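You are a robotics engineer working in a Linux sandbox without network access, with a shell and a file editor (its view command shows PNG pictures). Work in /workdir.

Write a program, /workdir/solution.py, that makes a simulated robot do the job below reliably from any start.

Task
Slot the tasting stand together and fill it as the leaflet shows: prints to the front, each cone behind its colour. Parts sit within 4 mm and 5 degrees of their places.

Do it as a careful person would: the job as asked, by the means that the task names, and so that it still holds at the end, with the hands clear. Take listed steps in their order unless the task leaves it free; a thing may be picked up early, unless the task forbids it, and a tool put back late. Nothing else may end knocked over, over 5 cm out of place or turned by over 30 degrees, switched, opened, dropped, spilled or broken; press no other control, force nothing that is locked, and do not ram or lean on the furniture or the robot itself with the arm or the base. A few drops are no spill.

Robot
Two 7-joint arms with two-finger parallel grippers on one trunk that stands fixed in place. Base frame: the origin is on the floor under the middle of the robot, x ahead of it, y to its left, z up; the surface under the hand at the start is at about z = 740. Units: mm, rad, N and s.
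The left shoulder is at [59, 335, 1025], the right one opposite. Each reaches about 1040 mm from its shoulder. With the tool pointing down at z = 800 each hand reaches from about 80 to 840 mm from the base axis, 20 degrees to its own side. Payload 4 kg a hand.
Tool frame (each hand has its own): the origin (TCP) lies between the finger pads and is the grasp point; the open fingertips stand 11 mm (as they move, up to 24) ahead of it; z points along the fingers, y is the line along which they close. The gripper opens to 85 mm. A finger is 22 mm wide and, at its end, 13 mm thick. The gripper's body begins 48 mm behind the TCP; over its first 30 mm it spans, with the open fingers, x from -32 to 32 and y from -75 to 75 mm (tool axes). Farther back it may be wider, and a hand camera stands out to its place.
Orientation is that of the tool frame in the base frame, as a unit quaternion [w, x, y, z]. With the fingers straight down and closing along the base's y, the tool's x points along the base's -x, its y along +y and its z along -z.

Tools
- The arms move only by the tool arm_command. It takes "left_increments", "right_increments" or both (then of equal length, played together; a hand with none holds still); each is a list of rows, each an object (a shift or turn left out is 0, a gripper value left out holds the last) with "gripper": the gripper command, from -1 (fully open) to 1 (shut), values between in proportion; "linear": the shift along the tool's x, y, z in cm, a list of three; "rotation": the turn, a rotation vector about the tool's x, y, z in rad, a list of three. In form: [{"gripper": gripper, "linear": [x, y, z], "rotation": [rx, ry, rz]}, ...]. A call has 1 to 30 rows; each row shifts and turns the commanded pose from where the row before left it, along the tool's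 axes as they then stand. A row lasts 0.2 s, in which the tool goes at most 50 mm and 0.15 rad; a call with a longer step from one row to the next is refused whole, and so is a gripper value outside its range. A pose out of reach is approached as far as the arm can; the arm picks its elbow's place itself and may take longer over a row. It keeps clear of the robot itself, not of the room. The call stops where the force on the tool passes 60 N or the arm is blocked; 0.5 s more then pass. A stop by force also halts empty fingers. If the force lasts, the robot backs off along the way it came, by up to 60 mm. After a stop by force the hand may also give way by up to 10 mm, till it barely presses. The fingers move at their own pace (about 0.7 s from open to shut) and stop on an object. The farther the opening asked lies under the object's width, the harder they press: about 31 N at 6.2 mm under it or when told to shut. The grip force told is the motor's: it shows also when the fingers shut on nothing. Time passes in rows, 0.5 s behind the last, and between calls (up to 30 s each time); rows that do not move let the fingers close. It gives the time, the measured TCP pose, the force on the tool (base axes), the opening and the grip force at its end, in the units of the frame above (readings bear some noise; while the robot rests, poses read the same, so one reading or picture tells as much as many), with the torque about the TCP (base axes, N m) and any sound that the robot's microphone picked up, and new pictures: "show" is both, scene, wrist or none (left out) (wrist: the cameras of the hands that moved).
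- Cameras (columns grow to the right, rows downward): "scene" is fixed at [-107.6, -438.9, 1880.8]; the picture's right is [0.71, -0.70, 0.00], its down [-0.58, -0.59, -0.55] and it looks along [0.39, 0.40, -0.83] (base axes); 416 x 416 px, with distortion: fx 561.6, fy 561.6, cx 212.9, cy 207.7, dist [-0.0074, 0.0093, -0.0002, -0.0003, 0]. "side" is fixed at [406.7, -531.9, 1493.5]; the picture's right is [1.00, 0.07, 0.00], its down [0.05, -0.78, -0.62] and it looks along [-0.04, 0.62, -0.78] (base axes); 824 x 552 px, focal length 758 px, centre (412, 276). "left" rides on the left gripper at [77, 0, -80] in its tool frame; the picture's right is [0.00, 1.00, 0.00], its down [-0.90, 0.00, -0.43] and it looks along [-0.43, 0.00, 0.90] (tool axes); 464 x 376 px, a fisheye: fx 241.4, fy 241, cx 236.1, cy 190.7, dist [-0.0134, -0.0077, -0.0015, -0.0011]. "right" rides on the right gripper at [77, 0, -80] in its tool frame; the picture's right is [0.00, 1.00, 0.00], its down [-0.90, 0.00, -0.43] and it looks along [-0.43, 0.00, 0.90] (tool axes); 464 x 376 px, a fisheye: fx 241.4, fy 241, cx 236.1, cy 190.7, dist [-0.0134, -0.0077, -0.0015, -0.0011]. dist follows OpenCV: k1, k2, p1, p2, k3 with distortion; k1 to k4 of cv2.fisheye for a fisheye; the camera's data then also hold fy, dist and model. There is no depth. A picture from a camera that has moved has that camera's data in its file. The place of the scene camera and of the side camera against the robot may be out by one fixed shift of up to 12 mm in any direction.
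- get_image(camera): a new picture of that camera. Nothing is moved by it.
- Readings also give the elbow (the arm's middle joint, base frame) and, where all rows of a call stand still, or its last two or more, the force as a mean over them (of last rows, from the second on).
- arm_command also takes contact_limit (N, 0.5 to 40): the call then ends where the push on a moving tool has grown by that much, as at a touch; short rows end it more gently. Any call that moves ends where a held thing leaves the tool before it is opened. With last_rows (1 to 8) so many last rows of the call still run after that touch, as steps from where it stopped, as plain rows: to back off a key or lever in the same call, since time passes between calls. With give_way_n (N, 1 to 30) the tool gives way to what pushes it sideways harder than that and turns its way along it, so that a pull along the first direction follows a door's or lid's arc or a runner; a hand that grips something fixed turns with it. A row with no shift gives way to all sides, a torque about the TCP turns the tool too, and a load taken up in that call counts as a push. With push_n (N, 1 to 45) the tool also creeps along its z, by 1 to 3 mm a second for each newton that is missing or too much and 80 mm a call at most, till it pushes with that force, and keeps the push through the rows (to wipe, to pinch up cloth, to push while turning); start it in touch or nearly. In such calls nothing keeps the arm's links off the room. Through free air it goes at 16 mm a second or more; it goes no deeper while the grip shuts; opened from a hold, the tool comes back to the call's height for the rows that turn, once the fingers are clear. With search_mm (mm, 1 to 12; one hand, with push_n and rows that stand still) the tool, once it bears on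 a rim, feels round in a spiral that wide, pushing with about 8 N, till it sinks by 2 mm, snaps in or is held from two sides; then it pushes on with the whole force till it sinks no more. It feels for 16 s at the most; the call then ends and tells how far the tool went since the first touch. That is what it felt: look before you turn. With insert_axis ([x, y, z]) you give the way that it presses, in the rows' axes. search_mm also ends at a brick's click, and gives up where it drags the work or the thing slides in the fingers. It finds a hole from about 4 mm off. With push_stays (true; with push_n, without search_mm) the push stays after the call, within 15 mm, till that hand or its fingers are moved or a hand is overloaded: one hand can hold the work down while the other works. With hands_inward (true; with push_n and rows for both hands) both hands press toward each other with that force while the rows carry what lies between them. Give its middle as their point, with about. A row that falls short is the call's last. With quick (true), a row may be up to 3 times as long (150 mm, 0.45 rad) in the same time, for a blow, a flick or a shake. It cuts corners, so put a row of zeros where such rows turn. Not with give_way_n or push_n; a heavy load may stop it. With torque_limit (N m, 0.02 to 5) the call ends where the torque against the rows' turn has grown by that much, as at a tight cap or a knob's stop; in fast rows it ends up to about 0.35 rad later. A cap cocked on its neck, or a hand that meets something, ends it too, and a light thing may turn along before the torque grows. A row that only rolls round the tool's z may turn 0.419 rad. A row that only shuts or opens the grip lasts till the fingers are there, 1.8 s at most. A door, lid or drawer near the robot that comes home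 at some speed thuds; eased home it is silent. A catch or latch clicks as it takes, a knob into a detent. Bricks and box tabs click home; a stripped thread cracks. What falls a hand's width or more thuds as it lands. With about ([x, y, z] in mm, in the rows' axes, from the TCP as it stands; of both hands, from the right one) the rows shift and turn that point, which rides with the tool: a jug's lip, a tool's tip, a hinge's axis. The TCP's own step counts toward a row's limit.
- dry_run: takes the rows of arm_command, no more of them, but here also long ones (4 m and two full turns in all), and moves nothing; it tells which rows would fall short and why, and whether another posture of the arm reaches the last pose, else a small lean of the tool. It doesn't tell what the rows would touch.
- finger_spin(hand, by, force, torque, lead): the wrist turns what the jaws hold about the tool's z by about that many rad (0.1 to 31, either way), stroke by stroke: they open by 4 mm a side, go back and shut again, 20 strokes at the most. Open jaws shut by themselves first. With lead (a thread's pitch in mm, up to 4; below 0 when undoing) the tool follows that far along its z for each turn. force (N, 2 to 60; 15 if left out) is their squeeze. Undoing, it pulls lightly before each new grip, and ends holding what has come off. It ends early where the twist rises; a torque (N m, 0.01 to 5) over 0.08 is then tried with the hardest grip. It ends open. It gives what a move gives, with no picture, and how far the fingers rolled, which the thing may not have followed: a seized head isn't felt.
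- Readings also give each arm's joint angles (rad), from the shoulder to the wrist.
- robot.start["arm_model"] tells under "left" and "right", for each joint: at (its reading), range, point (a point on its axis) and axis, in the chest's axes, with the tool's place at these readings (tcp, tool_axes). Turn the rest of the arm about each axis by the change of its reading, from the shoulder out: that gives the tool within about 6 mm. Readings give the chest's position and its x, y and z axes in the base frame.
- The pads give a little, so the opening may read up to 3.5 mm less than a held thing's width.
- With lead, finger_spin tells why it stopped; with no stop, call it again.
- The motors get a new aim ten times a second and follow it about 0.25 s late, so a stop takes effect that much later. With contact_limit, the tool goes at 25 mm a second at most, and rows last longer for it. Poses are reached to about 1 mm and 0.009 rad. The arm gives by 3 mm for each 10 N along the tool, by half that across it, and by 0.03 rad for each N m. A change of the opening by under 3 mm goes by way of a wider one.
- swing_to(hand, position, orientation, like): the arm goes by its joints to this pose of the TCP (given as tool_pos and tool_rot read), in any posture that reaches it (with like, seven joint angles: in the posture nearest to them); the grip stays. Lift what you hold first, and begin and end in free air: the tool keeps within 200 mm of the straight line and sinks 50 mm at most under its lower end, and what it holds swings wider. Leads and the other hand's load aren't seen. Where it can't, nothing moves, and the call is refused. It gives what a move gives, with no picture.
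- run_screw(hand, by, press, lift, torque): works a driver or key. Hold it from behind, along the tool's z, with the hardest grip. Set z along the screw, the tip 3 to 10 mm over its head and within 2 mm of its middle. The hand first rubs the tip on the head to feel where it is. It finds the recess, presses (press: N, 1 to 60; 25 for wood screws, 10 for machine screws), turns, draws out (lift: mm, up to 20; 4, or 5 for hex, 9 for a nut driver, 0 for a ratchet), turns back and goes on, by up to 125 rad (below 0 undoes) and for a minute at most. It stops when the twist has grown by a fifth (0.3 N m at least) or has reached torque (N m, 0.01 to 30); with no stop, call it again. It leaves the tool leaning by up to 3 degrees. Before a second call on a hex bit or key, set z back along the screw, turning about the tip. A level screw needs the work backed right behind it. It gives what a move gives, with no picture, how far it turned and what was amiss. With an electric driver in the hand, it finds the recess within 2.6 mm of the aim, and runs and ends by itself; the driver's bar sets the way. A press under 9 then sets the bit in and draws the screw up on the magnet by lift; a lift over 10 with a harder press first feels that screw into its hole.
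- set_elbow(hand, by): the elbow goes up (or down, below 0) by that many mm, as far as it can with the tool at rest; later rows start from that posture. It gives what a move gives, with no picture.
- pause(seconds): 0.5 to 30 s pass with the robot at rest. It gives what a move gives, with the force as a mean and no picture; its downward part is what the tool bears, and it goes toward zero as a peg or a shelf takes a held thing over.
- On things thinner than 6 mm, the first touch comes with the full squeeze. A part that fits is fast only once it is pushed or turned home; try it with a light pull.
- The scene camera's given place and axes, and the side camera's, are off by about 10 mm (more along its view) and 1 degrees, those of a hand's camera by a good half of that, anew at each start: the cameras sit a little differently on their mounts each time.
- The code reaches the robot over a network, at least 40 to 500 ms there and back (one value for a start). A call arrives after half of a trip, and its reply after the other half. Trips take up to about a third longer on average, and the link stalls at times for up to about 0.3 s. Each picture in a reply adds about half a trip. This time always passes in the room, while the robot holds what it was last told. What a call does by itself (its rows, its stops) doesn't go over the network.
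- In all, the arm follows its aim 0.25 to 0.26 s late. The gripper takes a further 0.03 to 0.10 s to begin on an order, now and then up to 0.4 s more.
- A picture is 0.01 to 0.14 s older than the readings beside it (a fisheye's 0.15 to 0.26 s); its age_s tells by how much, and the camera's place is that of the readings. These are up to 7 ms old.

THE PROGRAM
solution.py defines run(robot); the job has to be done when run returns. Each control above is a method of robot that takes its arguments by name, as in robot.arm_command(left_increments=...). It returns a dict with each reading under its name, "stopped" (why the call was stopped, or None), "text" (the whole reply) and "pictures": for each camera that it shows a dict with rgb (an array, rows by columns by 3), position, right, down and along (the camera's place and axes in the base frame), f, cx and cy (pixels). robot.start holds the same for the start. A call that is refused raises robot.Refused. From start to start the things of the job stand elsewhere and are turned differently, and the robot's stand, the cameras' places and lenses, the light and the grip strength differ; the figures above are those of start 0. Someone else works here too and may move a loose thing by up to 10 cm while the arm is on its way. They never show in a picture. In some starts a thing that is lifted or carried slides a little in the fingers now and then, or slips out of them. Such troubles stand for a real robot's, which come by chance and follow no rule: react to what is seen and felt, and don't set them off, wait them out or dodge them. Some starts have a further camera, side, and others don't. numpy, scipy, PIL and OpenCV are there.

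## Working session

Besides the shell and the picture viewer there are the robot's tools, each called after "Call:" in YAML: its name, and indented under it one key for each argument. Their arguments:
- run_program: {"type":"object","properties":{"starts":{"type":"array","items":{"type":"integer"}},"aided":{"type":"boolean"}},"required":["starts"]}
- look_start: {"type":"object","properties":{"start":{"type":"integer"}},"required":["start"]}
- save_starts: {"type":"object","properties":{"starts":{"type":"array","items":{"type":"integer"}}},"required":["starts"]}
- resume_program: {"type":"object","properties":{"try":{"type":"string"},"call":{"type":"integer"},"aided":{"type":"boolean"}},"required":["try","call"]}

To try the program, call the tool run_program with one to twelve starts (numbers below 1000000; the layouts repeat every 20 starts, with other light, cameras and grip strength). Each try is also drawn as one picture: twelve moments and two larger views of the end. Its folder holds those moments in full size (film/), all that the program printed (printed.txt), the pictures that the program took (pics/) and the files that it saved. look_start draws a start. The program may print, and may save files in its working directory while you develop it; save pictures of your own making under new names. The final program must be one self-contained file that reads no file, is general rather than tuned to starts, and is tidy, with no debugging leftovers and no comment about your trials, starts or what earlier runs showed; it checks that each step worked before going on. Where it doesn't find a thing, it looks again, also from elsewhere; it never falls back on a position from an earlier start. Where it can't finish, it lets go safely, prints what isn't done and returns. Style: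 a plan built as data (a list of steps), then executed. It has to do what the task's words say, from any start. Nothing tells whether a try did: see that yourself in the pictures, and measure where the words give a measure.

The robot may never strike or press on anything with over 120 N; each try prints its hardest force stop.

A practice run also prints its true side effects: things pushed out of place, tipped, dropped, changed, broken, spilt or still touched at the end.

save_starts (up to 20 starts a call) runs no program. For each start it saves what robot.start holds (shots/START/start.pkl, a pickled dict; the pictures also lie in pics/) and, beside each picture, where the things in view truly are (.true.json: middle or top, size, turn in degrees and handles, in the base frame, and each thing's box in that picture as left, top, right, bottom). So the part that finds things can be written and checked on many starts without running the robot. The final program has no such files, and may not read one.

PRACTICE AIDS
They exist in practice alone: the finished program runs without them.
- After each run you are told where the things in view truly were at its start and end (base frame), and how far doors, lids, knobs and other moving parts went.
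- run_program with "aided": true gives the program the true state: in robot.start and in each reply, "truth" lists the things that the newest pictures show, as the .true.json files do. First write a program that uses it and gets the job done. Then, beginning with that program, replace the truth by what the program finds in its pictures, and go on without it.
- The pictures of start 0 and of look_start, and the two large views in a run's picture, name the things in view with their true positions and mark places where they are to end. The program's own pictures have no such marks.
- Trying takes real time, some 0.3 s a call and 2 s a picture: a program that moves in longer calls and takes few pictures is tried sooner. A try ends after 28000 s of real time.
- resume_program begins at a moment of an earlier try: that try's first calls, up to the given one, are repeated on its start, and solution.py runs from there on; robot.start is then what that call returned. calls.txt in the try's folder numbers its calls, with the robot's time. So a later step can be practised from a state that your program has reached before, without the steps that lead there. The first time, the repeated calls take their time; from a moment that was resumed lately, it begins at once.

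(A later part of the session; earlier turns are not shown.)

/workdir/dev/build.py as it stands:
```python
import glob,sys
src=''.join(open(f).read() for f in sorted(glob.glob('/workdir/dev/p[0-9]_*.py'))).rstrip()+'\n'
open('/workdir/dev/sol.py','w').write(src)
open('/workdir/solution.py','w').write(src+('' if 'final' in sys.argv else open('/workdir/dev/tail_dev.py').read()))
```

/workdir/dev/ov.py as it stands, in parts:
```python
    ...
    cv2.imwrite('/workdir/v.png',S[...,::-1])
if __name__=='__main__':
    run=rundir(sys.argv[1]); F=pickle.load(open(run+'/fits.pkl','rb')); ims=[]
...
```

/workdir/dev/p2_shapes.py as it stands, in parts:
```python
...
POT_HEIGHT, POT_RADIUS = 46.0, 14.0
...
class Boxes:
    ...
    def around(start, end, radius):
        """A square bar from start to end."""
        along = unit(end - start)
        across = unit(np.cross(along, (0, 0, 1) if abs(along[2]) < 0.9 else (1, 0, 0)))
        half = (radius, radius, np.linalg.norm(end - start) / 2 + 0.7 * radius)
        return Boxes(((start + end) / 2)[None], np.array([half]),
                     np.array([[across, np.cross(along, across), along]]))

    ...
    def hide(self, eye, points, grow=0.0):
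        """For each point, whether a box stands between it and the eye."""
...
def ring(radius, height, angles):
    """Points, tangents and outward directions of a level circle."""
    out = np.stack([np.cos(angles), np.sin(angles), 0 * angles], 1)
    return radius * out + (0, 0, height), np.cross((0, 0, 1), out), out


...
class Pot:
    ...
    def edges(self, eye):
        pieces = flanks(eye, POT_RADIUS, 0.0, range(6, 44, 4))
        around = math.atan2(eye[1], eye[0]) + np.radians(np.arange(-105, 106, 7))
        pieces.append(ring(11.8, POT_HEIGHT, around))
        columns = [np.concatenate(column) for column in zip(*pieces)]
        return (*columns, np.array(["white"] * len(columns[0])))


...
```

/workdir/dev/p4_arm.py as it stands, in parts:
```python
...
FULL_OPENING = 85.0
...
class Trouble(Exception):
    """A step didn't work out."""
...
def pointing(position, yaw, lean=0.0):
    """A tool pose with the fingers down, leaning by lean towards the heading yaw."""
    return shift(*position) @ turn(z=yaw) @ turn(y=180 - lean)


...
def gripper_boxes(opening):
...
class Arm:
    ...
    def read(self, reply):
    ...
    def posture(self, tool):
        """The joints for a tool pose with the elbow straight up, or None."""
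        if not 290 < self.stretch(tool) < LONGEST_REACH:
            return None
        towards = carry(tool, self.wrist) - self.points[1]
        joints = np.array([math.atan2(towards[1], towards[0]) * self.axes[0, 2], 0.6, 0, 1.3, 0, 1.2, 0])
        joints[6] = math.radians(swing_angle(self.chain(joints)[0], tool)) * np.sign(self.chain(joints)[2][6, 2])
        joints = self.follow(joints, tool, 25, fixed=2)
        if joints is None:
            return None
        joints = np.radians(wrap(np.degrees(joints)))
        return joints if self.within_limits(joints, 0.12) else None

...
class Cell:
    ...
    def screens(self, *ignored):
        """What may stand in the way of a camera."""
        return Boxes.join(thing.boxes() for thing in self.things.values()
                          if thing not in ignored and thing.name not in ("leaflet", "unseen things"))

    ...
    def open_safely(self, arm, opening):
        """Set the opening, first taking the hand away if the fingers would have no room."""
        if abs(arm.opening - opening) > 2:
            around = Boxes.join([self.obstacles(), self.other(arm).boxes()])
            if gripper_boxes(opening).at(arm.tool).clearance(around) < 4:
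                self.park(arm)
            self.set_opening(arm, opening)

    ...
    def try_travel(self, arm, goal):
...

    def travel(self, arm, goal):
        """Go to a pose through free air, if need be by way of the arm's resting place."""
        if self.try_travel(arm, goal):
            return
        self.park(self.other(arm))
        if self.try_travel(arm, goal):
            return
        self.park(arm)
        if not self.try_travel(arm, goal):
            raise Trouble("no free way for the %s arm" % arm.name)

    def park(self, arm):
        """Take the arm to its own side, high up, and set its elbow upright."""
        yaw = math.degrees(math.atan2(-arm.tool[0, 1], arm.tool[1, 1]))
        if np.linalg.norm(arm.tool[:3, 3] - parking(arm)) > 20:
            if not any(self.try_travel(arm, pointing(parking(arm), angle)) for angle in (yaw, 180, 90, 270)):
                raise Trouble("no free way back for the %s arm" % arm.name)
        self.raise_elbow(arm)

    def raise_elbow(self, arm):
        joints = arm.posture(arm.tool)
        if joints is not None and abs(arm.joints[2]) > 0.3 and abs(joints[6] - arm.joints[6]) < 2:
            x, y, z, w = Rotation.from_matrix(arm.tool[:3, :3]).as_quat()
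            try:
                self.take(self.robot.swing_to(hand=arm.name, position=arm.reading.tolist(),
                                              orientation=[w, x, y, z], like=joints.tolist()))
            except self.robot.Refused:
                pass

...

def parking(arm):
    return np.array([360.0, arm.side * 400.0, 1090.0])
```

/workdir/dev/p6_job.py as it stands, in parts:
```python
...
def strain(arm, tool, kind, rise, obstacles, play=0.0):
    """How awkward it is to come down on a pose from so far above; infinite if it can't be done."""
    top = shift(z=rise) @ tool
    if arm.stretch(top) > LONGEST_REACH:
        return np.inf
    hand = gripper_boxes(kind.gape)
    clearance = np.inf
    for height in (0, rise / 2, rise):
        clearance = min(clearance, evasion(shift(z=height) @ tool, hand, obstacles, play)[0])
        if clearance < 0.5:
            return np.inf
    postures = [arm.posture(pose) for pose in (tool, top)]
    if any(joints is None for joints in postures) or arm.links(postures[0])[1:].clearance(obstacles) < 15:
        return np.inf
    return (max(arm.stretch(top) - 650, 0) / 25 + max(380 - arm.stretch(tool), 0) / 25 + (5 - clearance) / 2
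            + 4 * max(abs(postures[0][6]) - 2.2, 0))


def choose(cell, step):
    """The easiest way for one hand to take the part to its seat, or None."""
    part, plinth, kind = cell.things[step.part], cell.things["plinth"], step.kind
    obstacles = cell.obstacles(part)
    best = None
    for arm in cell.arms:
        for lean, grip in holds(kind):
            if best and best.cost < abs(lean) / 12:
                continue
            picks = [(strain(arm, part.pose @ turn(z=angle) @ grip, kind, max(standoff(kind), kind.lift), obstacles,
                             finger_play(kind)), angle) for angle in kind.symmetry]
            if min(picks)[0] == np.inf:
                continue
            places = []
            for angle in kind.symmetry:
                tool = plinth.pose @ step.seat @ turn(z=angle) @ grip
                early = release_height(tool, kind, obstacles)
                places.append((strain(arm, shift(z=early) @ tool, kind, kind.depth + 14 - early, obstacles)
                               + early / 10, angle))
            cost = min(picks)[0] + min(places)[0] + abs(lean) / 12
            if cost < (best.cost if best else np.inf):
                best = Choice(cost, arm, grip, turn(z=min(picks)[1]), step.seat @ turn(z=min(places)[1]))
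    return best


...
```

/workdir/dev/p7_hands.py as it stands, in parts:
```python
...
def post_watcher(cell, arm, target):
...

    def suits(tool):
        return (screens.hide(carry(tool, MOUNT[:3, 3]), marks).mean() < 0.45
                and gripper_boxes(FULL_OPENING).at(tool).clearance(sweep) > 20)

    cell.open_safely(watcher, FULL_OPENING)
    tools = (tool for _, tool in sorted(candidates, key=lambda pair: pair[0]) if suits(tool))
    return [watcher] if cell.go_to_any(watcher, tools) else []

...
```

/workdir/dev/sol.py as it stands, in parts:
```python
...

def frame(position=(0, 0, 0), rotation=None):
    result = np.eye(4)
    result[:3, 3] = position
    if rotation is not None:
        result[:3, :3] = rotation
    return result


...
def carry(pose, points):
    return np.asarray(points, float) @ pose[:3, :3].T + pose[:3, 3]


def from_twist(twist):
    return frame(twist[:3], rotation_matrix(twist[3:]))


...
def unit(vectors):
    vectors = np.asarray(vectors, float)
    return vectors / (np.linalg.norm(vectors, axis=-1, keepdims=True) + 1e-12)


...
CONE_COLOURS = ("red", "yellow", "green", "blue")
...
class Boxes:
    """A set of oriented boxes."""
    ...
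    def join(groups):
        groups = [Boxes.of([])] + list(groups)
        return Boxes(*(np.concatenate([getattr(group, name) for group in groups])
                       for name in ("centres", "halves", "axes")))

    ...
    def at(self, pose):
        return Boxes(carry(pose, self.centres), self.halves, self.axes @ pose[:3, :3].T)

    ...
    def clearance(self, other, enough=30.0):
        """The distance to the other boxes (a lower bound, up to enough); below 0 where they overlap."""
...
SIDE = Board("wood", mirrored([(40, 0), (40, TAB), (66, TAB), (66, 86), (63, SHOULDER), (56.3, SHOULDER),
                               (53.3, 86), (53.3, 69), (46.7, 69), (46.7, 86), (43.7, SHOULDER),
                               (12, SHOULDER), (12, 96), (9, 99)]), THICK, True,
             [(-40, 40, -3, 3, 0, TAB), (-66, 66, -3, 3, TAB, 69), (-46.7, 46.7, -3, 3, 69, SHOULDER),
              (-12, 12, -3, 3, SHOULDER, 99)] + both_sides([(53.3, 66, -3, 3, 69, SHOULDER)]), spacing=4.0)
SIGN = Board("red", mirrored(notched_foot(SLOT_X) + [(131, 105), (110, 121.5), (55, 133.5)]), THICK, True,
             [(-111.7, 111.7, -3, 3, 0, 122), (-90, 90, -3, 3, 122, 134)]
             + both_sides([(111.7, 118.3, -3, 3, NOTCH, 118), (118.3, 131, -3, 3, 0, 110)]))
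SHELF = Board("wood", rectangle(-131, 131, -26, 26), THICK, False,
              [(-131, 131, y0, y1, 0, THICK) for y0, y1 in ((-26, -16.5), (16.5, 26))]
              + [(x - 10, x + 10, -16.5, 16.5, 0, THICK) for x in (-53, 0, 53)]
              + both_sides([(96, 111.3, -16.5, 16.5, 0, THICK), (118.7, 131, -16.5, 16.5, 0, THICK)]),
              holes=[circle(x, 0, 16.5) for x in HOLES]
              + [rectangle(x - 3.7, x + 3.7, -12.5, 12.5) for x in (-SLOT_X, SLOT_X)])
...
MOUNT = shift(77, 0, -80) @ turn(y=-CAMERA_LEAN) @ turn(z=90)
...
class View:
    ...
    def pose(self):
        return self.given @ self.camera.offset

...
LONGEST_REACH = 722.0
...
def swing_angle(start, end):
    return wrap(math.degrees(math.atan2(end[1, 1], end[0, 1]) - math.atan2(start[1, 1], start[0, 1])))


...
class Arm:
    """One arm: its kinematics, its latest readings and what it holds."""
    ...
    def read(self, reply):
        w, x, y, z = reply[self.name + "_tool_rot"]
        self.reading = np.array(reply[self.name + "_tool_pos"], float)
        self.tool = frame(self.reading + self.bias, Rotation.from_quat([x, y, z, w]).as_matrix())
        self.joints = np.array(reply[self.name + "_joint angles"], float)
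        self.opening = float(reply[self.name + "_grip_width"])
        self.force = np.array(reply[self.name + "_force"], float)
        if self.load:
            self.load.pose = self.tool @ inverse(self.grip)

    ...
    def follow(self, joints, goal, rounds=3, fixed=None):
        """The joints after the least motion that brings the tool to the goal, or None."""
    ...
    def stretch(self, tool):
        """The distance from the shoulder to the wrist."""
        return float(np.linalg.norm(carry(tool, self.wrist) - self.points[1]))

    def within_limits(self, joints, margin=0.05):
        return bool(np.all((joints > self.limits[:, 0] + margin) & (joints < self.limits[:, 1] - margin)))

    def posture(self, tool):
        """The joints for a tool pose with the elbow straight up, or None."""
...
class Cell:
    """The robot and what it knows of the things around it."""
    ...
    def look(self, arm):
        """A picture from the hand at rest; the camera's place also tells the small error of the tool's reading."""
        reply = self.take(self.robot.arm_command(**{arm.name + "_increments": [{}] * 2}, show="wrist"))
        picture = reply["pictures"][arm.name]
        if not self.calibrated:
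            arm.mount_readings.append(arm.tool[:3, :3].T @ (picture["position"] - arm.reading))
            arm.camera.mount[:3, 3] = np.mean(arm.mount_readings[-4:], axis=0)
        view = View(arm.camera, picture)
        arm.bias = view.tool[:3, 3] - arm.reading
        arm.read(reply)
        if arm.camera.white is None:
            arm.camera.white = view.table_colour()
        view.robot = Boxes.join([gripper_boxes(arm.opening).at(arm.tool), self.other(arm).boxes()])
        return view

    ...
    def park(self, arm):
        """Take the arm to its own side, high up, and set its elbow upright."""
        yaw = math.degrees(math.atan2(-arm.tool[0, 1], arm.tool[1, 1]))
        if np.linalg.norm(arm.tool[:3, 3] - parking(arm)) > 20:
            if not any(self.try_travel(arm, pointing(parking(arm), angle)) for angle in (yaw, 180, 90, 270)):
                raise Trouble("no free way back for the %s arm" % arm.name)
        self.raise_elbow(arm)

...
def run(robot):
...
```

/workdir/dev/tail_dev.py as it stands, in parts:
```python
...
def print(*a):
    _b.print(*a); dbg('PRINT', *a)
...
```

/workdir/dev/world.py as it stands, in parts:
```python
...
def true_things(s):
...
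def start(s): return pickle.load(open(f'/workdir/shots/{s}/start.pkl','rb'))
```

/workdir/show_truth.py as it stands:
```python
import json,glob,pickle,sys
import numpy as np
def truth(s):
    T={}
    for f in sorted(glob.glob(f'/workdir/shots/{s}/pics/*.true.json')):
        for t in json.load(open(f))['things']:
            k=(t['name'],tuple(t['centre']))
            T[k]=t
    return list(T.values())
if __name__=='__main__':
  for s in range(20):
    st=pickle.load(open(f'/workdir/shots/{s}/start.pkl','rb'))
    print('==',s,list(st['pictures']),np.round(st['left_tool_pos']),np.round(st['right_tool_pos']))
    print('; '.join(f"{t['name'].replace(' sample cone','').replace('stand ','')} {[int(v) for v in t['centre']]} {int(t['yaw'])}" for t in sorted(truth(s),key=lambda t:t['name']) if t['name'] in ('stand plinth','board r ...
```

Call:
run_program:
  starts: [0,7]

```text
start 0: the program crashed; ended at 148 s after 46 calls; force stops 0; side effects: none; picture: runs/010_start0/film.png
truly, at the start (base frame, mm): stand plinth middle [402.0, -9.0, 752.0], turned -92.0 degrees; side board middle [446.0, 304.0, 795.0], turned -75.0 degrees; side board middle [487.0, 315.0, 795.0], turned -75.0 degrees; label rail middle [406.0, 293.0, 771.0], turned -75.0 degrees; sign board middle [528.0, 326.0, 813.0], turned -75.0 degrees; cone shelf middle [260.0, 316.0, 757.0], turned -86.0 degrees; red sample cone middle [451.0, -218.0, 806.0], turned -83.0 degrees; yellow sample cone middle [300.0, -237.0, 806.0], turned -83.0 degrees; green sample cone middle [526.0, -209.0, 806.0], turned -83.0 degrees; blue sample cone middle [375.0, -227.0, 806.0], turned -83.0 degrees; toothpick pot middle [529.0, -5.0, 769.0], turned -116.0 degrees; cone carrier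 middle [413.0, -223.0, 782.0], turned -83.0 degrees; board rest middle [467.0, 310.0, 752.0], turned -75.0 degrees; leaflet middle [697.0, -14.0, 873.0], turned -92.0 degrees; shelf rest middle [260.0, 316.0, 747.0], turned -86.0 degrees; cover knob middle [506.0, 500.0, 753.0], turned 90.0 degrees
truly, at the end (base frame, mm): stand plinth middle [402.0, -9.0, 752.0], turned -92.0 degrees; side board middle [446.0, 305.0, 795.0], turned -75.0 degrees; side board middle [487.0, 315.0, 795.0], turned -75.0 degrees; label rail middle [406.0, 293.0, 771.0], turned -75.0 degrees; sign board middle [528.0, 326.0, 813.0], turned -75.0 degrees; cone shelf middle [260.0, 316.0, 757.0], turned -86.0 degrees; red sample cone middle [451.0, -218.0, 806.0], turned -83.0 degrees; yellow sample cone middle [300.0, -237.0, 806.0], turned -83.0 degrees; green sample cone middle [526.0, -209.0, 806.0], turned -83.0 degrees; blue sample cone middle [375.0, -227.0, 806.0], turned -83.0 degrees; toothpick pot middle [529.0, -5.0, 769.0], turned -116.0 degrees; board rest middle [467.0, 310.0, 752.0], turned -75.0 degrees; shelf rest middle [260.0, 316.0, 747.0], turned -86.0 degrees; cone carrier middle [413.0, -223.0, 782.0], turned -83.0 degrees; jar lid middle [421.0, 500.0, 746.0], turned 90.0 degrees; cover knob middle [506.0, 500.0, 753.0], turned 90.0 degrees
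Traceback (most recent call last):
  File "solution.py", line 1503, in run
    try: _run(_Proxy(robot))
         ~~~~^^^^^^^^^^^^^^^
  File "solution.py", line 1451, in run
    pick_up(cell, step, choice)
    ~~~~~~~^^^^^^^^^^^^^^^^^^^^
  File "solution.py", line 1361, in pick_up
    if cell.nudge(arm, (0, 0, kind.lift), 4.0, contact_limit=12):
       ~~~~~~~~~~^^^^^^^^^^^^^^^^^^^^^^^^^^^^^^^^^^^^^^^^^^^^^^^
  File "solution.py", line 834, in nudge
    return self.command(arm, [row] * count + [{}, {}], **options)
           ~~~~~~~~~~~~^^^^^^^^^^^^^^^^^^^^^^^^^^^^^^^^^^^^^^^^^^
  File "solution.py", line 821, in command
    if arm.load and arm.opening < self.held_opening - 2.5:
                                  ^^^^^^^^^^^^^^^^^
AttributeError: 'Cell' object has no attribute 'held_opening'. Did you mean: 'set_opening'?

start 7: the program crashed; ended at 144 s after 40 calls; force stops 0; side effects: stand cheek0 is still touched; picture: runs/010_start7/film.png
truly, at the start (base frame, mm): stand plinth middle [516.0, 12.0, 752.0], turned -92.0 degrees; side board middle [503.0, 362.0, 795.0], turned -98.0 degrees; side board middle [545.0, 356.0, 795.0], turned -98.0 degrees; label rail middle [462.0, 368.0, 771.0], turned -98.0 degrees; sign board middle [586.0, 350.0, 813.0], turned -98.0 degrees; cone shelf middle [315.0, 297.0, 757.0], turned -99.0 degrees; red sample cone middle [460.0, -223.0, 806.0], turned -85.0 degrees; yellow sample cone middle [309.0, -236.0, 806.0], turned -85.0 degrees; green sample cone middle [536.0, -216.0, 806.0], turned -85.0 degrees; blue sample cone middle [385.0, -230.0, 806.0], turned -85.0 degrees; toothpick pot middle [307.0, -3.0, 769.0], turned -169.0 degrees; cone carrier middle [423.0, -226.0, 782.0], turned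 -85.0 degrees; board rest middle [524.0, 359.0, 752.0], turned -98.0 degrees; shelf rest middle [315.0, 297.0, 747.0], turned -99.0 degrees; leaflet middle [738.0, 4.0, 873.0], turned -92.0 degrees; burnt heating bar middle [336.0, -395.0, 756.0], turned -90.0 degrees
truly, at the end (base frame, mm): stand plinth middle [516.0, 12.0, 752.0], turned -92.0 degrees; side board middle [503.0, 361.0, 829.0], turned -98.0 degrees; side board middle [545.0, 356.0, 795.0], turned -98.0 degrees; label rail middle [462.0, 368.0, 771.0], turned -98.0 degrees; sign board middle [586.0, 350.0, 813.0], turned -98.0 degrees; cone shelf middle [315.0, 297.0, 757.0], turned -99.0 degrees; red sample cone middle [460.0, -223.0, 806.0], turned -85.0 degrees; yellow sample cone middle [309.0, -236.0, 806.0], turned -85.0 degrees; green sample cone middle [536.0, -216.0, 806.0], turned -85.0 degrees; blue sample cone middle [385.0, -230.0, 806.0], turned -85.0 degrees; toothpick pot middle [307.0, -3.0, 769.0], turned -169.0 degrees; board rest middle [524.0, 359.0, 752.0], turned -98.0 degrees; cover knob middle [556.0, 550.0, 753.0], turned 90.0 degrees; jar lid middle [471.0, 550.0, 746.0], turned 90.0 degrees; leaflet middle [738.0, 4.0, 873.0], turned -92.0 degrees; shelf rest middle [315.0, 297.0, 747.0], turned -99.0 degrees
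Traceback (most recent call last):
  File "solution.py", line 1503, in run
    try: _run(_Proxy(robot))
         ~~~~^^^^^^^^^^^^^^^
  File "solution.py", line 1451, in run
    pick_up(cell, step, choice)
    ~~~~~~~^^^^^^^^^^^^^^^^^^^^
  File "solution.py", line 1361, in pick_up
    if cell.nudge(arm, (0, 0, kind.lift), 4.0, contact_limit=12):
       ~~~~~~~~~~^^^^^^^^^^^^^^^^^^^^^^^^^^^^^^^^^^^^^^^^^^^^^^^
  File "solution.py", line 834, in nudge
    return self.command(arm, [row] * count + [{}, {}], **options)
           ~~~~~~~~~~~~^^^^^^^^^^^^^^^^^^^^^^^^^^^^^^^^^^^^^^^^^^
  File "solution.py", line 821, in command
    if arm.load and arm.opening < self.held_opening - 2.5:
                                  ^^^^^^^^^^^^^^^^^
AttributeError: 'Cell' object has no attribute 'held_opening'. Did you mean: 'set_opening'?
```

```bash
cd /workdir/dev; sed -i 's/self.held_opening - 2.5/arm.held_opening - 2.5/' p4_arm.py; python3 build.py; grep -v "search\|fit#[0-9] " ../runs/010_start0/log.txt | tail -32 | cut -c1-250
cat > fake.py <<'EOF'
"""kinematic stand-in: checks plan + routes without vision or physics"""
import builtins,traceback,os
from world import *
import sol
VERB=os.environ.get('V')
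sol.dbg=lambda *a: VERB and print(*a)
class Fake:
    class Refused(Exception): pass
    def __init__(s,st):
        s.start=st; s.arms={n:Arm(n,st) for n in ('left','right')}; s.t=0; s.calls=0; s.cell=None; s.worst=0
    def reply(s):
        r={'stopped':None,'text':'','time_s':s.t,'pictures':{}}
        for n,a in s.arms.items():
            x,y,z,w=Rotation.from_matrix(a.tool[:3,:3]).as_quat()
            r.update({n+'_tool_pos':a.tool[:3,3].copy(),n+'_tool_rot':[w,x,y,z],n+'_joint angles':a.joints.copy(),n+'_grip_width':a.opening,n+'_force':[0,0,0],n+'_torque':[0,0,0]})
        return r
    def arm_command(s,left_increments=None,right_increments=None,**k):
        s.calls+=1
        for n,rows in (('left',left_increments),('right',right_increments)):
            a=s.arms[n]
            assert rows is None or 0<len(rows)<=30
            for row in rows or []:
                l=np.array(row.get('linear',[0,0,0]))*10; r=np.array(row.get('rotation',[0,0,0]))
                assert np.linalg.norm(l)<=50 and np.linalg.norm(r)<=0.15,row
                a.tool=a.tool@from_twist(np.r_[l,r]); j=a.follow(a.joints,a.tool,8)
                if j is None or not a.within_limits(j,0): print('   LIMIT',n,np.round(a.joints,2),a.stretch(a.tool))
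                if j is not None: a.joints=j
                s.worst=max(s.worst,abs(a.joints[2]))
                if 'gripper' in row:
                    o=85*(1-row['gripper'])/2
                    if o<1:
                        near=min(s.cell.things.values(),key=lambda t:np.linalg.norm(carry(t.pose,(0,0,getattr(t.shape,'_h',999)))-a.tool[:3,3]))
                        o=near.shape._w
                    a.opening=o
                s.t+=.2
        s.t+=.8
        return s.reply()
    def swing_to(s,hand,position,orientation,like):
        s.arms[hand].joints=np.array(like); s.t+=3; return s.reply()
    def pause(s,seconds): return s.reply()
def setup(s,things=None):
    rb=Fake(start(s)); T=things or true_things(s)
    for t in T.values():
        for sh,h,w in ((SIDE,100,6),(SIGN,130,6),(SHELF,10,52)):
            sh._h,sh._w=h,w
        if t.name=='label rail': t.shape._h,t.shape._w=50,6
        if isinstance(t.shape,Cone): t.shape._h,t.shape._w=105,45
        if isinstance(t.shape,Pot): t.shape._h,t.shape._w=45,28
    def survey(cell):
        rb.cell=cell; cell.things=T; cell.calibrated=True
        for a in cell.arms: cell.park(a)
        return CONE_COLOURS
    sol.survey=survey
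    sol.Cell.look=lambda self,arm: None
    sol.fit=lambda *a,**k:[(1.0,100)]
    return rb
if __name__=='__main__':
    pw=sol.post_watcher
    for s in map(int,sys.argv[1:]):
        rb=setup(s); t=time.process_time(); W=[]
        def pw2(cell,arm,*a):
            r=pw(cell,arm,*a)
            W.append(arm.name[0]+('%.1f'%abs(unit(arm.load.pose[:3,3]-carry(r[0].tool,MOUNT[:3,3]))@arm.load.pose[:3,1]) if r else '-')); return r
        sol.post_watcher=pw2
        try: sol.run(rb); res='ok'
        except Exception as e: res=repr(e)+' '+' < '.join(f.name for f in traceback.extract_tb(e.__traceback__)[2:])
        print(s,res,' '.join(W),'sim %.0fs calls %d cpu %.0fs q3 %.1f'%(rb.t,rb.calls,time.process_time()-t,rb.worst),flush=True)
EOF
export OMP_NUM_THREADS=1 OPENBLAS_NUM_THREADS=1; (timeout 500 python3 fake.py 0 1 2 3 4 5 6 7 8 9 > /tmp/f1 2>&1 &  timeout 500 python3 fake.py 10 11 12 13 14 15 16 17 18 19 > /tmp/f2 2>&1; wait); cat /tmp/f1 /tmp/f2 | cut -c1-200 | head -70
```

```text
  File "solution.py", line 1451, in run
    pick_up(cell, step, choice)
    ~~~~~~~^^^^^^^^^^^^^^^^^^^^
  File "solution.py", line 1361, in pick_up
    if cell.nudge(arm, (0, 0, kind.lift), 4.0, contact_limit=12):
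       ~~~~~~~~~~^^^^^^^^^^^^^^^^^^^^^^^^^^^^^^^^^^^^^^^^^^^^^^^
  File "solution.py", line 834, in nudge
    return self.command(arm, [row] * count + [{}, {}], **options)
           ~~~~~~~~~~~~^^^^^^^^^^^^^^^^^^^^^^^^^^^^^^^^^^^^^^^^^^
  File "solution.py", line 821, in command
    if arm.load and arm.opening < self.held_opening - 2.5:
                                  ^^^^^^^^^^^^^^^^^
AttributeError: 'Cell' object has no attribute 'held_opening'. Did you mean: 'set_opening'?

END plinth [402.5 -8.8 739.4|-91.6 t0.1]
END leaflet [602.8 -4.8 740.0|-94.0 t0.0]
END sign board [528.0 326.8 746.4|-75.0 t0.2]
END rack [467.1 310.5 740.3|-75.0 t0.2]
END rear side board [487.4 316.0 746.3|-75.0 t0.2]
END front side board [447.4 306.5 778.0|-74.8 t0.1]
END label rail [406.3 294.2 746.1|-75.0 t0.2]
END cone shelf [260.1 317.2 754.3|93.9 t0.1]
END shelf rest [260.1 317.2 740.3|93.9 t0.1]
END red cone [451.1 -217.7 755.0|0.0 t0.4]
END yellow cone [300.1 -236.3 754.7|0.0 t0.4]
END green cone [526.5 -207.9 755.0|0.0 t0.4]
END blue cone [375.6 -227.1 755.0|0.0 t0.4]
END carrier [413.3 -222.2 740.0|-172.9 t0.0]
END toothpick pot [529.2 -4.2 740.4|-0.0 t0.5]
END mount left [-3.22 -5.45 -0.03  5.17 -6.04 -5.34] [170.06 167.21 156.35]
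END mount right [ 2.74  0.09  5.63 -0.37  2.92  1.24] [182.43 174.44 161.01]
END real 191s cpu 28s
0 Trouble('no free way back for the left arm') park l0.8 l0.8 l0.7 r0.7 l0.8 r0.8 r0.8 l0.8 r0.7 l0.4 sim 455s calls 155 cpu 44s q3 1.6
1 ok l0.8 l0.8 l0.8 r0.8 l0.8 r0.8 r0.8 r0.8 r0.8 l- sim 453s calls 152 cpu 33s q3 1.8
2 ok l0.8 l0.8 r0.7 r0.7 l0.8 r0.8 r0.8 l0.7 r0.8 l- sim 465s calls 158 cpu 43s q3 1.0
3 ok l0.8 l0.8 l0.8 r0.8 l0.8 r0.8 r0.8 r0.8 r0.8 l- sim 463s calls 150 cpu 31s q3 1.0
4 Trouble('no free way for the left arm') pick_up < travel l- l0.8 l0.7 r0.8 l0.8 r0.8 r0.8 sim 337s calls 113 cpu 47s q3 1.8
5 ok l0.8 l0.8 l0.7 r0.8 l0.8 r0.7 r0.7 r0.8 r0.8 l- sim 457s calls 151 cpu 37s q3 1.8
6 ok l0.8 l0.8 l0.8 r0.7 l0.8 r0.8 r0.8 l0.8 r0.8 l- sim 488s calls 159 cpu 40s q3 1.8
7 ok l0.7 l0.7 l- r0.7 l0.8 l0.8 r0.7 l0.8 r0.7 l- sim 461s calls 155 cpu 41s q3 1.9
8 Trouble('no free way for the right arm') pick_up < travel l0.8 l0.8 l0.7 sim 150s calls 52 cpu 12s q3 1.8
9 ok l0.8 l0.7 l0.8 r0.8 l0.7 r0.6 r- l0.7 r0.8 r- sim 477s calls 157 cpu 53s q3 2.0
10 ok r0.8 l0.7 l0.7 r0.8 r0.8 r0.8 r0.8 r0.7 r0.8 l- sim 453s calls 152 cpu 39s q3 1.4
11 Trouble('no free way for the left arm') pick_up < travel l0.7 l0.7 l0.8 r0.8 l0.8 r0.7 r0.6 sim 339s calls 114 cpu 37s q3 1.9
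12 ok r0.7 l0.7 l0.7 r0.8 l0.8 r0.7 r0.7 r0.7 r0.8 l- sim 467s calls 154 cpu 40s q3 1.8
13 ok l0.7 l0.7 l0.8 r0.7 l0.8 r0.7 r0.7 r0.7 r0.8 l- sim 450s calls 151 cpu 41s q3 1.0
14 ok l0.8 l0.8 l0.6 r0.8 l0.8 r0.8 r0.8 l0.8 r0.7 l- sim 449s calls 154 cpu 42s q3 0.9
15 ok l0.8 l0.8 r0.6 r0.8 l0.8 r0.7 r0.7 l0.7 r0.8 l- sim 469s calls 158 cpu 47s q3 1.1
16 ok l0.7 r0.8 l0.7 l0.8 l0.8 l0.8 r0.7 r0.7 r0.7 r0.8 r0.8 sim 475s calls 164 cpu 27s q3 2.0
17 Trouble('no free way back for the left arm') park l0.8 l0.8 r0.6 r0.8 l0.8 r0.7 r0.7 l0.7 l0.8 l0.3 sim 445s calls 154 cpu 39s q3 1.0
18 ok l0.8 l0.8 l0.8 r0.7 l0.7 r0.8 r0.8 l0.8 l0.8 l- sim 492s calls 158 cpu 48s q3 1.8
19 AttributeError("'NoneType' object has no attribute 'arm'") pick_up l0.7 l0.7 l- r0.8 l0.8 r0.7 r0.7 r0.7 r0.8 sim 386s calls 131 cpu 34s q3 1.7
```

```bash
cd /workdir/dev; cat > why.py <<'EOF'
from fake import *
from collections import Counter
np.set_printoptions(suppress=True,precision=2,linewidth=200)
C=Counter()
def trace(self, arm, joints, poses, hand, obstacles, rival, margin):
    for i,pose in enumerate(poses):
        if arm.stretch(pose) >= LONGEST_REACH + 4: C['far']+=1; return None
        joints = arm.follow(joints, pose, 5)
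        if joints is None: C['ik']+=1; return None
        if not arm.within_limits(joints, 0.03): C['lim%d'%np.argmax(np.maximum(joints-arm.limits[:,1],arm.limits[:,0]-joints))]+=1; return None
        moved, links = hand.at(pose), arm.links(joints)
        if moved.clearance(obstacles, 10) < margin: C['hand']+=1; return None
        if links[1:].clearance(obstacles, 10) < 10: C['link']+=1; return None
        if Boxes.join([moved, links]).clearance(rival, 15) < 15: C['rival']+=1; return None
    return joints
sol.Cell.trace=trace
r0=sol.Cell.route
def route(self,arm,joints,start,goal,*a):
    C.clear(); r=r0(self,arm,joints,start,goal,*a)
    if r is None: print(' fail',arm.name,start[:3,3].round(),'->',goal[:3,3].round(),'yaw %.0f'%swing_angle(start,goal),joints,'want',arm.posture(goal),dict(C))
    return r
sol.Cell.route=route
for s in map(int,sys.argv[1:]):
    rb=setup(s); print('==',s)
    try: sol.run(rb)
    except Exception as e: print(repr(e))
print(rb.arms['left'].limits.T)
EOF
export OMP_NUM_THREADS=1 OPENBLAS_NUM_THREADS=1; (python3 why.py 0 8 > /tmp/f1 2>&1 & python3 why.py 4 11 > /tmp/f2 2>&1; wait); cat /tmp/f1 /tmp/f2 | cut -c1-260
```

```text
== 0
 fail left [491. 233. 992.] -> [ 360.  400. 1090.] yaw 0 [-0.23  0.45 -0.67  1.57  0.28  1.23  2.66] want [-0.23 -0.01  0.    1.72  0.    1.42 -2.91] {'lim6': 28}
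 fail left [406. 293. 828.] -> [371.  -8. 902.] yaw -17 [-0.48  0.6  -0.82  2.12  0.69  0.71  0.51] want [ 0.82  0.5   0.    1.69 -0.    0.95  0.78] {'rival': 37, 'lim6': 37, 'hand': 1}
 fail right [ 486.  -74. 1007.] -> [260. 313. 802.] yaw 124 [ 0.13  0.85 -0.31  0.94 -0.31  1.81 -0.92] want [ 1.22  0.93  0.    1.23 -0.16  0.75  0.52] {'rival': 28, 'lim5': 5}
 fail left [ 360.  400. 1090.] -> [ 292.   25. 1017.] yaw -103 [-0.23 -0.01  0.    1.72  0.    1.42  1.84] want [1.41 0.02 0.   2.21 0.92 0.83 1.38] {'link': 20, 'lim6': 19, 'lim5': 3}
 fail left [ 360.  400. 1090.] -> [ 288.  -10. 1017.] yaw -88 [-0.23 -0.01  0.    1.72  0.    1.42  1.84] want [1.48 0.2  0.   1.99 0.83 1.06 1.2 ] {'link': 20, 'lim6': 19, 'lim5': 3}
 fail left [ 360.  400. 1090.] -> [ 292.  -44. 1017.] yaw -73 [-0.23 -0.01  0.    1.72  0.    1.42  1.84] want [1.47 0.38 0.   1.72 0.73 1.26 1.09] {'rival': 1, 'lim6': 19, 'link': 19, 'lim5': 3}
 fail left [ 360.  400. 1090.] -> [ 306.  -76. 1017.] yaw -58 [-0.23 -0.01  0.    1.72  0.    1.42  1.84] want [1.42 0.56 0.   1.43 0.64 1.48 1.02] {'rival': 20, 'lim6': 19, 'lim5': 3}
 fail left [528. 326. 909.] -> [470. -11. 983.] yaw -17 [-0.14  0.53 -0.23  1.64  0.13  0.99  1.18] want [ 0.69  0.58  0.    1.26 -0.    1.3   0.91] {'rival': 59, 'hand': 1}
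 fail right [ 338.  -11. 1007.] -> [ 451. -218.  899.] yaw 90 [ 0.7   0.28 -0.76  2.02  1.04  1.1   1.11] want [ 0.28  0.41  0.    1.87 -0.    0.87 -1.85] {'lim6': 28, 'rival': 53}
 fail left [ 385.   92. 1013.] -> [ 300. -237.  899.] yaw 135 [ 0.06  0.08 -0.11  2.16 -0.92  0.81 -1.37] want [ 1.17  0.85  0.    1.03 -0.    1.26  0.93] {'rival': 47, 'lim6': 23}
 fail right [ 375. -227.  950.] -> [418. -89. 967.] yaw 118 [ 0.62  0.17  0.36  2.01 -0.07  0.96 -1.8 ] want [ 0.59  0.36  0.    1.67  0.    1.11 -0.1 ] {'rival': 34, 'lim6': 34}
 fail left [ 418.   44. 1013.] -> [532.  -3. 843.] yaw -60 [ 0.11  0.27 -0.16  1.91 -0.82  0.94 -1.33] want [ 0.49  0.92  0.    1.11 -0.23  1.26 -0.93] {'rival': 37, 'lim6': 29}
 fail left [330. -77. 850.] -> [ 360.  400. 1090.] yaw 0 [ 0.65  0.72 -0.74  1.78  0.94  0.93  1.3 ] want [-0.23 -0.01  0.    1.72  0.    1.42 -2.87] {'rival': 11}
 fail left [330. -77. 850.] -> [ 360.  400. 1090.] yaw -178 [ 0.65  0.72 -0.74  1.78  0.94  0.93  1.3 ] want [-0.23 -0.01  0.    1.72  0.    1.42  0.23] {'hand': 4, 'rival': 9}
 fail left [330. -77. 850.] -> [ 360.  400. 1090.] yaw 92 [ 0.65  0.72 -0.74  1.78  0.94  0.93  1.3 ] want [-0.23 -0.01  0.    1.72  0.    1.42  1.8 ] {'rival': 11}
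 fail left [330. -77. 850.] -> [ 360.  400. 1090.] yaw -88 [ 0.65  0.72 -0.74  1.78  0.94  0.93  1.3 ] want [-0.23 -0.01  0.    1.72  0.    1.42 -1.34] {'rival': 11}
Trouble('no free way back for the left arm')
== 8
 fail left [ 509.  190. 1035.] -> [ 360.  400. 1090.] yaw 0 [-0.18  0.51 -0.79  1.37  0.36  1.41  2.54] want [-0.23 -0.01  0.    1.73 -0.    1.42 -2.91] {'lim6': 20, 'lim5': 2}
 fail left [411. 280. 828.] -> [370. -36. 902.] yaw -15 [-0.5   0.66 -0.92  2.09  0.78  0.77  0.39] want [ 0.87  0.54  0.    1.61 -0.    0.99  0.7 ] {'rival': 37, 'lim6': 36, 'hand': 1}
 fail right [ 484. -102. 1007.] -> [275. 291. 802.] yaw 130 [ 0.17  0.81 -0.08  0.99 -0.42  1.85 -0.78] want [1.24 1.06 0.   0.9  0.   1.18 0.51] {'rival': 24, 'lim5': 5}
 fail right [ 484. -102. 1007.] -> [275. 291. 802.] yaw 130 [ 0.17  0.81 -0.08  0.99 -0.42  1.85 -0.78] want [1.24 1.06 0.   0.9  0.   1.18 0.51] {'rival': 12, 'lim6': 12, 'lim5': 5}
 fail right [ 360. -400. 1090.] -> [275. 291. 802.] yaw 130 [-0.12 -0.01  0.11  1.73  0.    1.42 -0.29] want [1.24 1.06 0.   0.9  0.   1.18 0.51] {'rival': 30, 'lim6': 30, 'lim5': 2}
Trouble('no free way for the right arm')
[[-3.05 -2.2  -3.05  0.03 -3.05 -2.04 -3.05]
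 [ 3.05  2.2   3.05  2.53  3.05  2.04  3.05]]
== 4
 fail left [511. 184. 998.] -> [ 360.  400. 1090.] yaw 0 [-0.07  0.5  -0.6   1.45  0.29  1.28  2.58] want [-0.23 -0.01  0.    1.72 -0.    1.42 -2.91] {'lim6': 24, 'lim5': 1}
 fail right [ 360. -400. 1090.] -> [ 438. -305.  933.] yaw 60 [-1.49  0.43 -1.76  1.7   0.42  1.53  2.83] want [-0.49  0.32  0.    2.2  -0.98  0.88 -0.86] {'lim6': 24, 'ik': 1, 'rival': 22, 'lim5': 4}
 fail right [ 360. -400. 1090.] -> [ 470. -319.  933.] yaw 75 [-1.49  0.43 -1.76  1.7   0.42  1.53  2.83] want [-0.47  0.46  0.    1.93 -0.8   1.08 -0.85] {'lim6': 24, 'rival': 23, 'lim5': 4}
 fail right [ 360. -400. 1090.] -> [ 504. -323.  933.] yaw 90 [-1.49  0.43 -1.76  1.7   0.42  1.53  2.83] want [-0.41  0.61  0.    1.65 -0.66  1.28 -0.83] {'lim6': 24, 'rival': 23, 'lim5': 4}
 fail right [ 360. -400. 1090.] -> [ 539. -319.  933.] yaw 105 [-1.49  0.43 -1.76  1.7   0.42  1.53  2.83] want [-0.33  0.76  0.    1.35 -0.56  1.49 -0.8 ] {'lim6': 24, 'rival': 23, 'lim5': 4}
 fail right [ 360. -400. 1090.] -> [ 412. -351.  963.] yaw 60 [-1.49  0.43 -1.76  1.7   0.42  1.53  2.83] want [-0.66  0.25  0.    2.15 -0.83  1.04 -0.89] {'lim6': 20, 'rival': 18, 'lim5': 5}
 fail left [440. 263. 828.] -> [471. -70. 902.] yaw -6 [ 0.19  0.5   0.02  2.02 -0.02  0.62  1.46] want [ 0.77  0.74  0.    1.23 -0.    1.17  0.94] {'rival': 56, 'lim6': 20}
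 fail right [ 360. -400. 1090.] -> [ 338.  -70. 1007.] yaw -60 [-0.23 -0.01  0.    1.73 -0.    1.42 -1.86] want [1.27 0.07 0.   2.19 0.92 0.88 1.26] {'lim6': 20, 'rival': 19, 'lim5': 3}
 fail right [ 360. -400. 1090.] -> [ 343.  -35. 1007.] yaw -75 [-0.23 -0.01  0.    1.73 -0.    1.42 -1.86] want [1.31 0.25 0.   1.96 0.81 1.1  1.12] {'lim6': 20, 'rival': 19, 'lim5': 3}
 fail right [ 565. -163. 1007.] -> [321. 263. 802.] yaw 144 [-0.05  0.93 -0.27  0.77 -0.35  1.88 -0.98] want [ 1.15  1.03  0.    0.96 -0.    1.15  0.57] {'rival': 24, 'lim5': 5}
 fail right [ 565. -163. 1007.] -> [321. 263. 802.] yaw 144 [-0.05  0.93 -0.27  0.77 -0.35  1.88 -0.98] want [ 1.15  1.03  0.    0.96 -0.    1.15  0.57] {'rival': 10, 'lim6': 12, 'lim5': 7}
 fail left [566. 262. 909.] -> [570. -81. 983.] yaw -6 [-0.07  0.61 -0.08  1.51 -0.25  1.05  1.74] want [ 0.56  0.81  0.    0.87 -0.24  1.36  1.18] {'rival': 28}
 fail right [ 437.  -84. 1007.] -> [ 467. -315.  899.] yaw 60 [ 0.46  0.18 -0.56  2.09  1.07  0.78  1.4 ] want [ 0.03  0.41  0.    1.86 -0.    0.87 -2.13] {'lim6': 49, 'rival': 46, 'lim5': 3}
 fail left [ 482.   25. 1013.] -> [ 315. -306.  899.] yaw -165 [ 0.49  0.31  0.26  1.87 -0.97  0.85 -1.46] want [ 1.21  0.83  0.    1.1   0.05  0.95 -0.18] {'rival': 47, 'lim6': 37}
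 fail left [ 482.   25. 1013.] -> [ 315. -306.  899.] yaw -165 [ 0.49  0.31  0.26  1.87 -0.97  0.85 -1.46] want [ 1.21  0.83  0.    1.1   0.05  0.95 -0.18] {'rival': 31, 'lim6': 42, 'far': 8, 'lim5': 3}
 fail left [ 360.  400. 1090.] -> [ 315. -306.  899.] yaw -165 [-0.23 -0.01  0.    1.73 -0.    1.42 -1.6 ] want [ 1.21  0.83  0.    1.1   0.05  0.95 -0.18] {'rival': 30, 'lim6': 30, 'lim5': 2}
Trouble('no free way for the left arm')
== 11
 fail left [ 540.   59. 1068.] -> [ 360.  400. 1090.] yaw 0 [ 0.34  0.63 -0.4   0.94  0.23  1.6   2.49] want [-0.23 -0.01  0.    1.72  0.    1.42 -2.91] {'lim6': 12, 'far': 2, 'lim5': 2}
 fail right [ 360. -400. 1090.] -> [384. -93. 933.] yaw -30 [-0.23 -0.01  0.    1.72 -0.    1.42 -2.91] want [1.14 0.41 0.   2.04 0.87 0.99 0.87] {'lim6': 30, 'rival': 29, 'lim5': 3}
 fail left [396. 254. 828.] -> [432. -54. 902.] yaw -114 [ 0.39  0.44  0.22  2.15 -0.17  0.56 -1.44] want [ 0.8   0.66  0.    1.4   0.    1.09 -0.21] {'rival': 35, 'lim6': 32}
 fail right [ 397. -182. 1007.] -> [271. 249. 802.] yaw -161 [-0.38  0.12 -0.24  2.14 -0.84  0.98 -1.17] want [ 1.22  0.95  0.    1.14 -0.    1.05  0.42] {'rival': 98}
 fail left [520. 232. 909.] -> [ 376. -137.  983.] yaw -114 [ 0.42  0.52  0.31  1.64 -0.18  1.01 -1.44] want [ 0.97  0.66  0.    1.13  0.    1.36 -0.38] {'rival': 28, 'lim6': 27}
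 fail right [ 341. -265. 1007.] -> [ 439. -285.  899.] yaw 15 [-0.3   0.05  0.22  2.22 -0.74  1.2  -0.92] want [ 0.11  0.36  0.    1.94 -0.    0.84 -1.68] {'rival': 98}
 fail right [ 515. -285.  950.] -> [382. -81. 967.] yaw 176 [ 0.36  0.45  0.38  1.63 -0.18  1.1  -2.02] want [ 0.66  0.31  0.    1.75 -0.    1.08  0.32] {'rival': 16, 'lim6': 17, 'hand': 1}
 fail left [ 347.   48. 1013.] -> [ 288. -283.  899.] yaw 135 [ 0.08  0.02 -0.28  2.22 -0.95  0.69 -1.5 ] want [ 1.11  0.83  0.    1.09 -0.25  1.08  1.09] {'rival': 82}
 fail left [ 347.   48. 1013.] -> [ 288. -283.  899.] yaw 135 [ 0.08  0.02 -0.28  2.22 -0.95  0.69 -1.5 ] want [ 1.11  0.83  0.    1.09 -0.25  1.08  1.09] {'lim6': 41, 'rival': 37, 'hand': 1, 'lim5': 3}
 fail left [ 360.  400. 1090.] -> [ 288. -283.  899.] yaw 135 [-0.21 -0.01  0.02  1.72  0.    1.43 -1.6 ] want [ 1.11  0.83  0.    1.09 -0.25  1.08  1.09] {'lim6': 28, 'rival': 27, 'lim5': 2}
Trouble('no free way for the left arm')
[[-3.05 -2.2  -3.05  0.03 -3.05 -2.04 -3.05]
 [ 3.05  2.2   3.05  2.53  3.05  2.04  3.05]]
```

```bash
cd /workdir/dev; python3 - <<'EOF'
def sub(f,a,b,n=1):
    s=open(f).read(); assert a in s,(f,a); open(f,'w').write(s.replace(a,b) if n==0 else s.replace(a,b,n))
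s=open('p4_arm.py').read()
a=s.index('    def travel(self, arm, goal):'); b=s.index('    def raise_elbow')
s=s[:a]+'''    def travel(self, arm, goal):
        """Go to a pose through free air, if need be with the other arm parked and by way of the own parking place."""
        if self.try_travel(arm, goal):
            return
        other = self.other(arm)
        for first, second in ((other, arm), (arm, other)):
            if self.park(first) and self.try_travel(arm, goal):
                return
        if not (self.park(second) and self.try_travel(arm, goal)):
            raise Trouble("no free way for the %s arm" % arm.name)

    def park(self, arm):
        """Take the arm out to its own side, high up and with its wrist unwound; tells whether it got there."""
        places = [np.array([x, arm.side * y, 1090.0]) for x, y in ((290, 640), (400, 560), (450, 400))]
        if np.linalg.norm(arm.tool[:3, 3] - places[0]) > 20:
            yaws = [180 + arm.side * 50 + extra for extra in (0, -60, 60, -120, 120)]
            if not any(self.try_travel(arm, pointing(place, yaw)) for place in places for yaw in yaws):
                return False
        self.raise_elbow(arm)
        return True

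'''+s[b:]
s=s[:s.index('def parking(arm):')].rstrip()+'\n\n\n'
s=s.replace('''        for first, second in ((other, arm), (arm, other)):
            if self.park(first) and self.try_travel(arm, goal):
                return
        if not (self.park(second) and self.try_travel(arm, goal)):
            raise''','''        if not any(self.park(mover) and self.try_travel(arm, goal) for mover in (other, arm, other)):
            raise''')
s=s.replace('if not 290 < self.stretch(tool) < LONGEST_REACH:','if not 270 < self.stretch(tool) < LONGEST_REACH:')
open('p4_arm.py','w').write(s)
sub('p6_job.py','''            + 4 * max(abs(postures[0][6]) - 2.2, 0))''','''            + 4 * max(abs(postures[0][6]) - 2.2, 0) + max(-arm.side * tool[1, 3] - 100, 0) / 60)''')
sub('p2_shapes.py','''        pieces.append(ring(11.8, POT_HEIGHT, around))
''','''        pieces.append(ring(11.8, POT_HEIGHT, around))
        points, tangents, _ = ring(POT_RADIUS, 0.0, around[5:-5])
        pieces.append((points, tangents, np.tile([0.0, 0, 1], (len(points), 1))))
''')
sub('p7_hands.py','''    def suits(tool):
        return (screens.hide(carry(tool, MOUNT[:3, 3]), marks).mean() < 0.45
                and gripper_boxes(FULL_OPENING).at(tool).clearance(sweep) > 20)

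    cell.open_safely(watcher, FULL_OPENING)
    tools = (tool for _, tool in sorted(candidates, key=lambda pair: pair[0]) if suits(tool))
    return''','''    ranked = sorted(((cost + 3 * screens.hide(carry(tool, MOUNT[:3, 3]), marks[::3]).mean(), tool)
                     for cost, tool in candidates), key=lambda pair: pair[0])
    cell.open_safely(watcher, FULL_OPENING)
    tools = (tool for _, tool in ranked if gripper_boxes(FULL_OPENING).at(tool).clearance(sweep) > 20)
    return''')
sub('p7_hands.py','''    for arm in cell.arms:
        cell.park(arm)
''','''    for arm in cell.arms + cell.arms[:1]:
        cell.park(arm)
''')
EOF
python3 build.py; cat > fk.sh <<'EOF'
export OMP_NUM_THREADS=1 OPENBLAS_NUM_THREADS=1; cd /workdir/dev
(timeout 550 python3 fake.py 0 1 2 3 4 5 6 7 8 9 > /tmp/f1 2>&1 &  timeout 550 python3 fake.py 10 11 12 13 14 15 16 17 18 19 > /tmp/f2 2>&1; wait); cat /tmp/f1 /tmp/f2 | cut -c1-200 | head -70
EOF
bash fk.sh
```

```text
0 ok l0.7 l0.8 l0.7 r0.7 l0.8 r0.8 r0.8 r0.8 r0.8 l0.8 sim 469s calls 155 cpu 42s q3 1.4
1 ok l0.8 l0.8 l0.8 l0.8 l0.8 r0.8 r0.8 r0.8 r0.8 r0.8 sim 438s calls 147 cpu 21s q3 1.2
2 ok l0.6 l0.7 l0.7 r0.7 l0.8 r0.8 r0.8 r0.8 r0.8 l0.8 sim 480s calls 156 cpu 42s q3 1.4
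3 ok l0.8 l0.8 l0.8 l0.8 l0.8 r0.8 r0.8 r0.8 r0.8 r0.8 sim 440s calls 149 cpu 23s q3 1.2
4 ok l0.8 l0.8 l0.8 r0.8 l0.8 r0.8 r0.8 r0.8 r0.8 r0.8 sim 478s calls 155 cpu 35s q3 1.3
5 ok l0.8 l0.8 l0.8 r0.8 l0.8 r0.8 r0.8 r0.8 r0.8 l0.8 sim 481s calls 155 cpu 39s q3 1.3
6 ok l0.8 l0.8 l0.8 r0.7 l0.8 r0.8 r0.8 l0.8 r0.8 r0.8 sim 506s calls 162 cpu 43s q3 1.3
7 ok l0.7 l0.8 l0.8 r0.8 l0.7 r0.8 r0.8 r0.8 r0.8 l0.8 sim 473s calls 155 cpu 37s q3 1.2
8 ok l0.8 l0.8 l0.7 r0.7 l0.8 r0.8 r0.8 r0.8 r0.8 r0.8 sim 459s calls 152 cpu 41s q3 1.3
9 ok l0.8 l0.8 l0.8 l0.8 l0.8 r0.6 r- r- r- r- sim 420s calls 143 cpu 59s q3 0.9
10 ok r0.8 l0.8 l0.8 r0.8 l0.8 r0.8 r0.8 r0.8 r0.8 r0.8 sim 487s calls 156 cpu 29s q3 1.2
11 ok l0.7 l0.7 l0.8 r0.8 l0.8 r0.8 r0.6 r0.8 r0.5 r0.5 sim 484s calls 154 cpu 31s q3 1.6
12 ok r0.8 l0.8 l0.8 r0.8 l0.8 r0.8 r0.8 r0.8 r0.8 r0.8 sim 492s calls 156 cpu 34s q3 1.4
13 ok l0.8 l0.8 l0.8 l0.8 l0.8 r0.8 r0.8 r0.8 r0.8 l0.8 sim 441s calls 148 cpu 30s q3 1.2
14 ok l0.8 l0.8 l0.7 r0.8 l0.8 r0.8 r0.8 r0.8 r0.8 l0.8 sim 470s calls 155 cpu 42s q3 1.2
15 ok l0.7 l0.8 l0.7 r0.8 l0.8 r0.8 r0.8 r0.8 r0.8 l0.8 sim 468s calls 155 cpu 44s q3 1.5
16 ok l0.7 r0.7 l0.6 l0.8 l0.8 l0.8 r0.8 r0.8 r0.8 r0.8 r0.8 sim 474s calls 162 cpu 31s q3 1.1
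17 ok l0.8 l0.8 l0.7 r0.8 l0.8 r0.8 r0.8 l0.8 r0.8 l0.8 sim 491s calls 162 cpu 51s q3 2.0
18 ok l0.6 l0.8 l0.8 r0.7 l0.7 r0.8 r0.8 l0.8 l0.8 l0.8 sim 503s calls 159 cpu 49s q3 1.1
19 AttributeError("'NoneType' object has no attribute 'arm'") pick_up l0.8 l0.8 l0.8 l0.8 l0.8 r0.8 r0.8 r0.8 r0.8 sim 368s calls 127 cpu 19s q3 2.8
```

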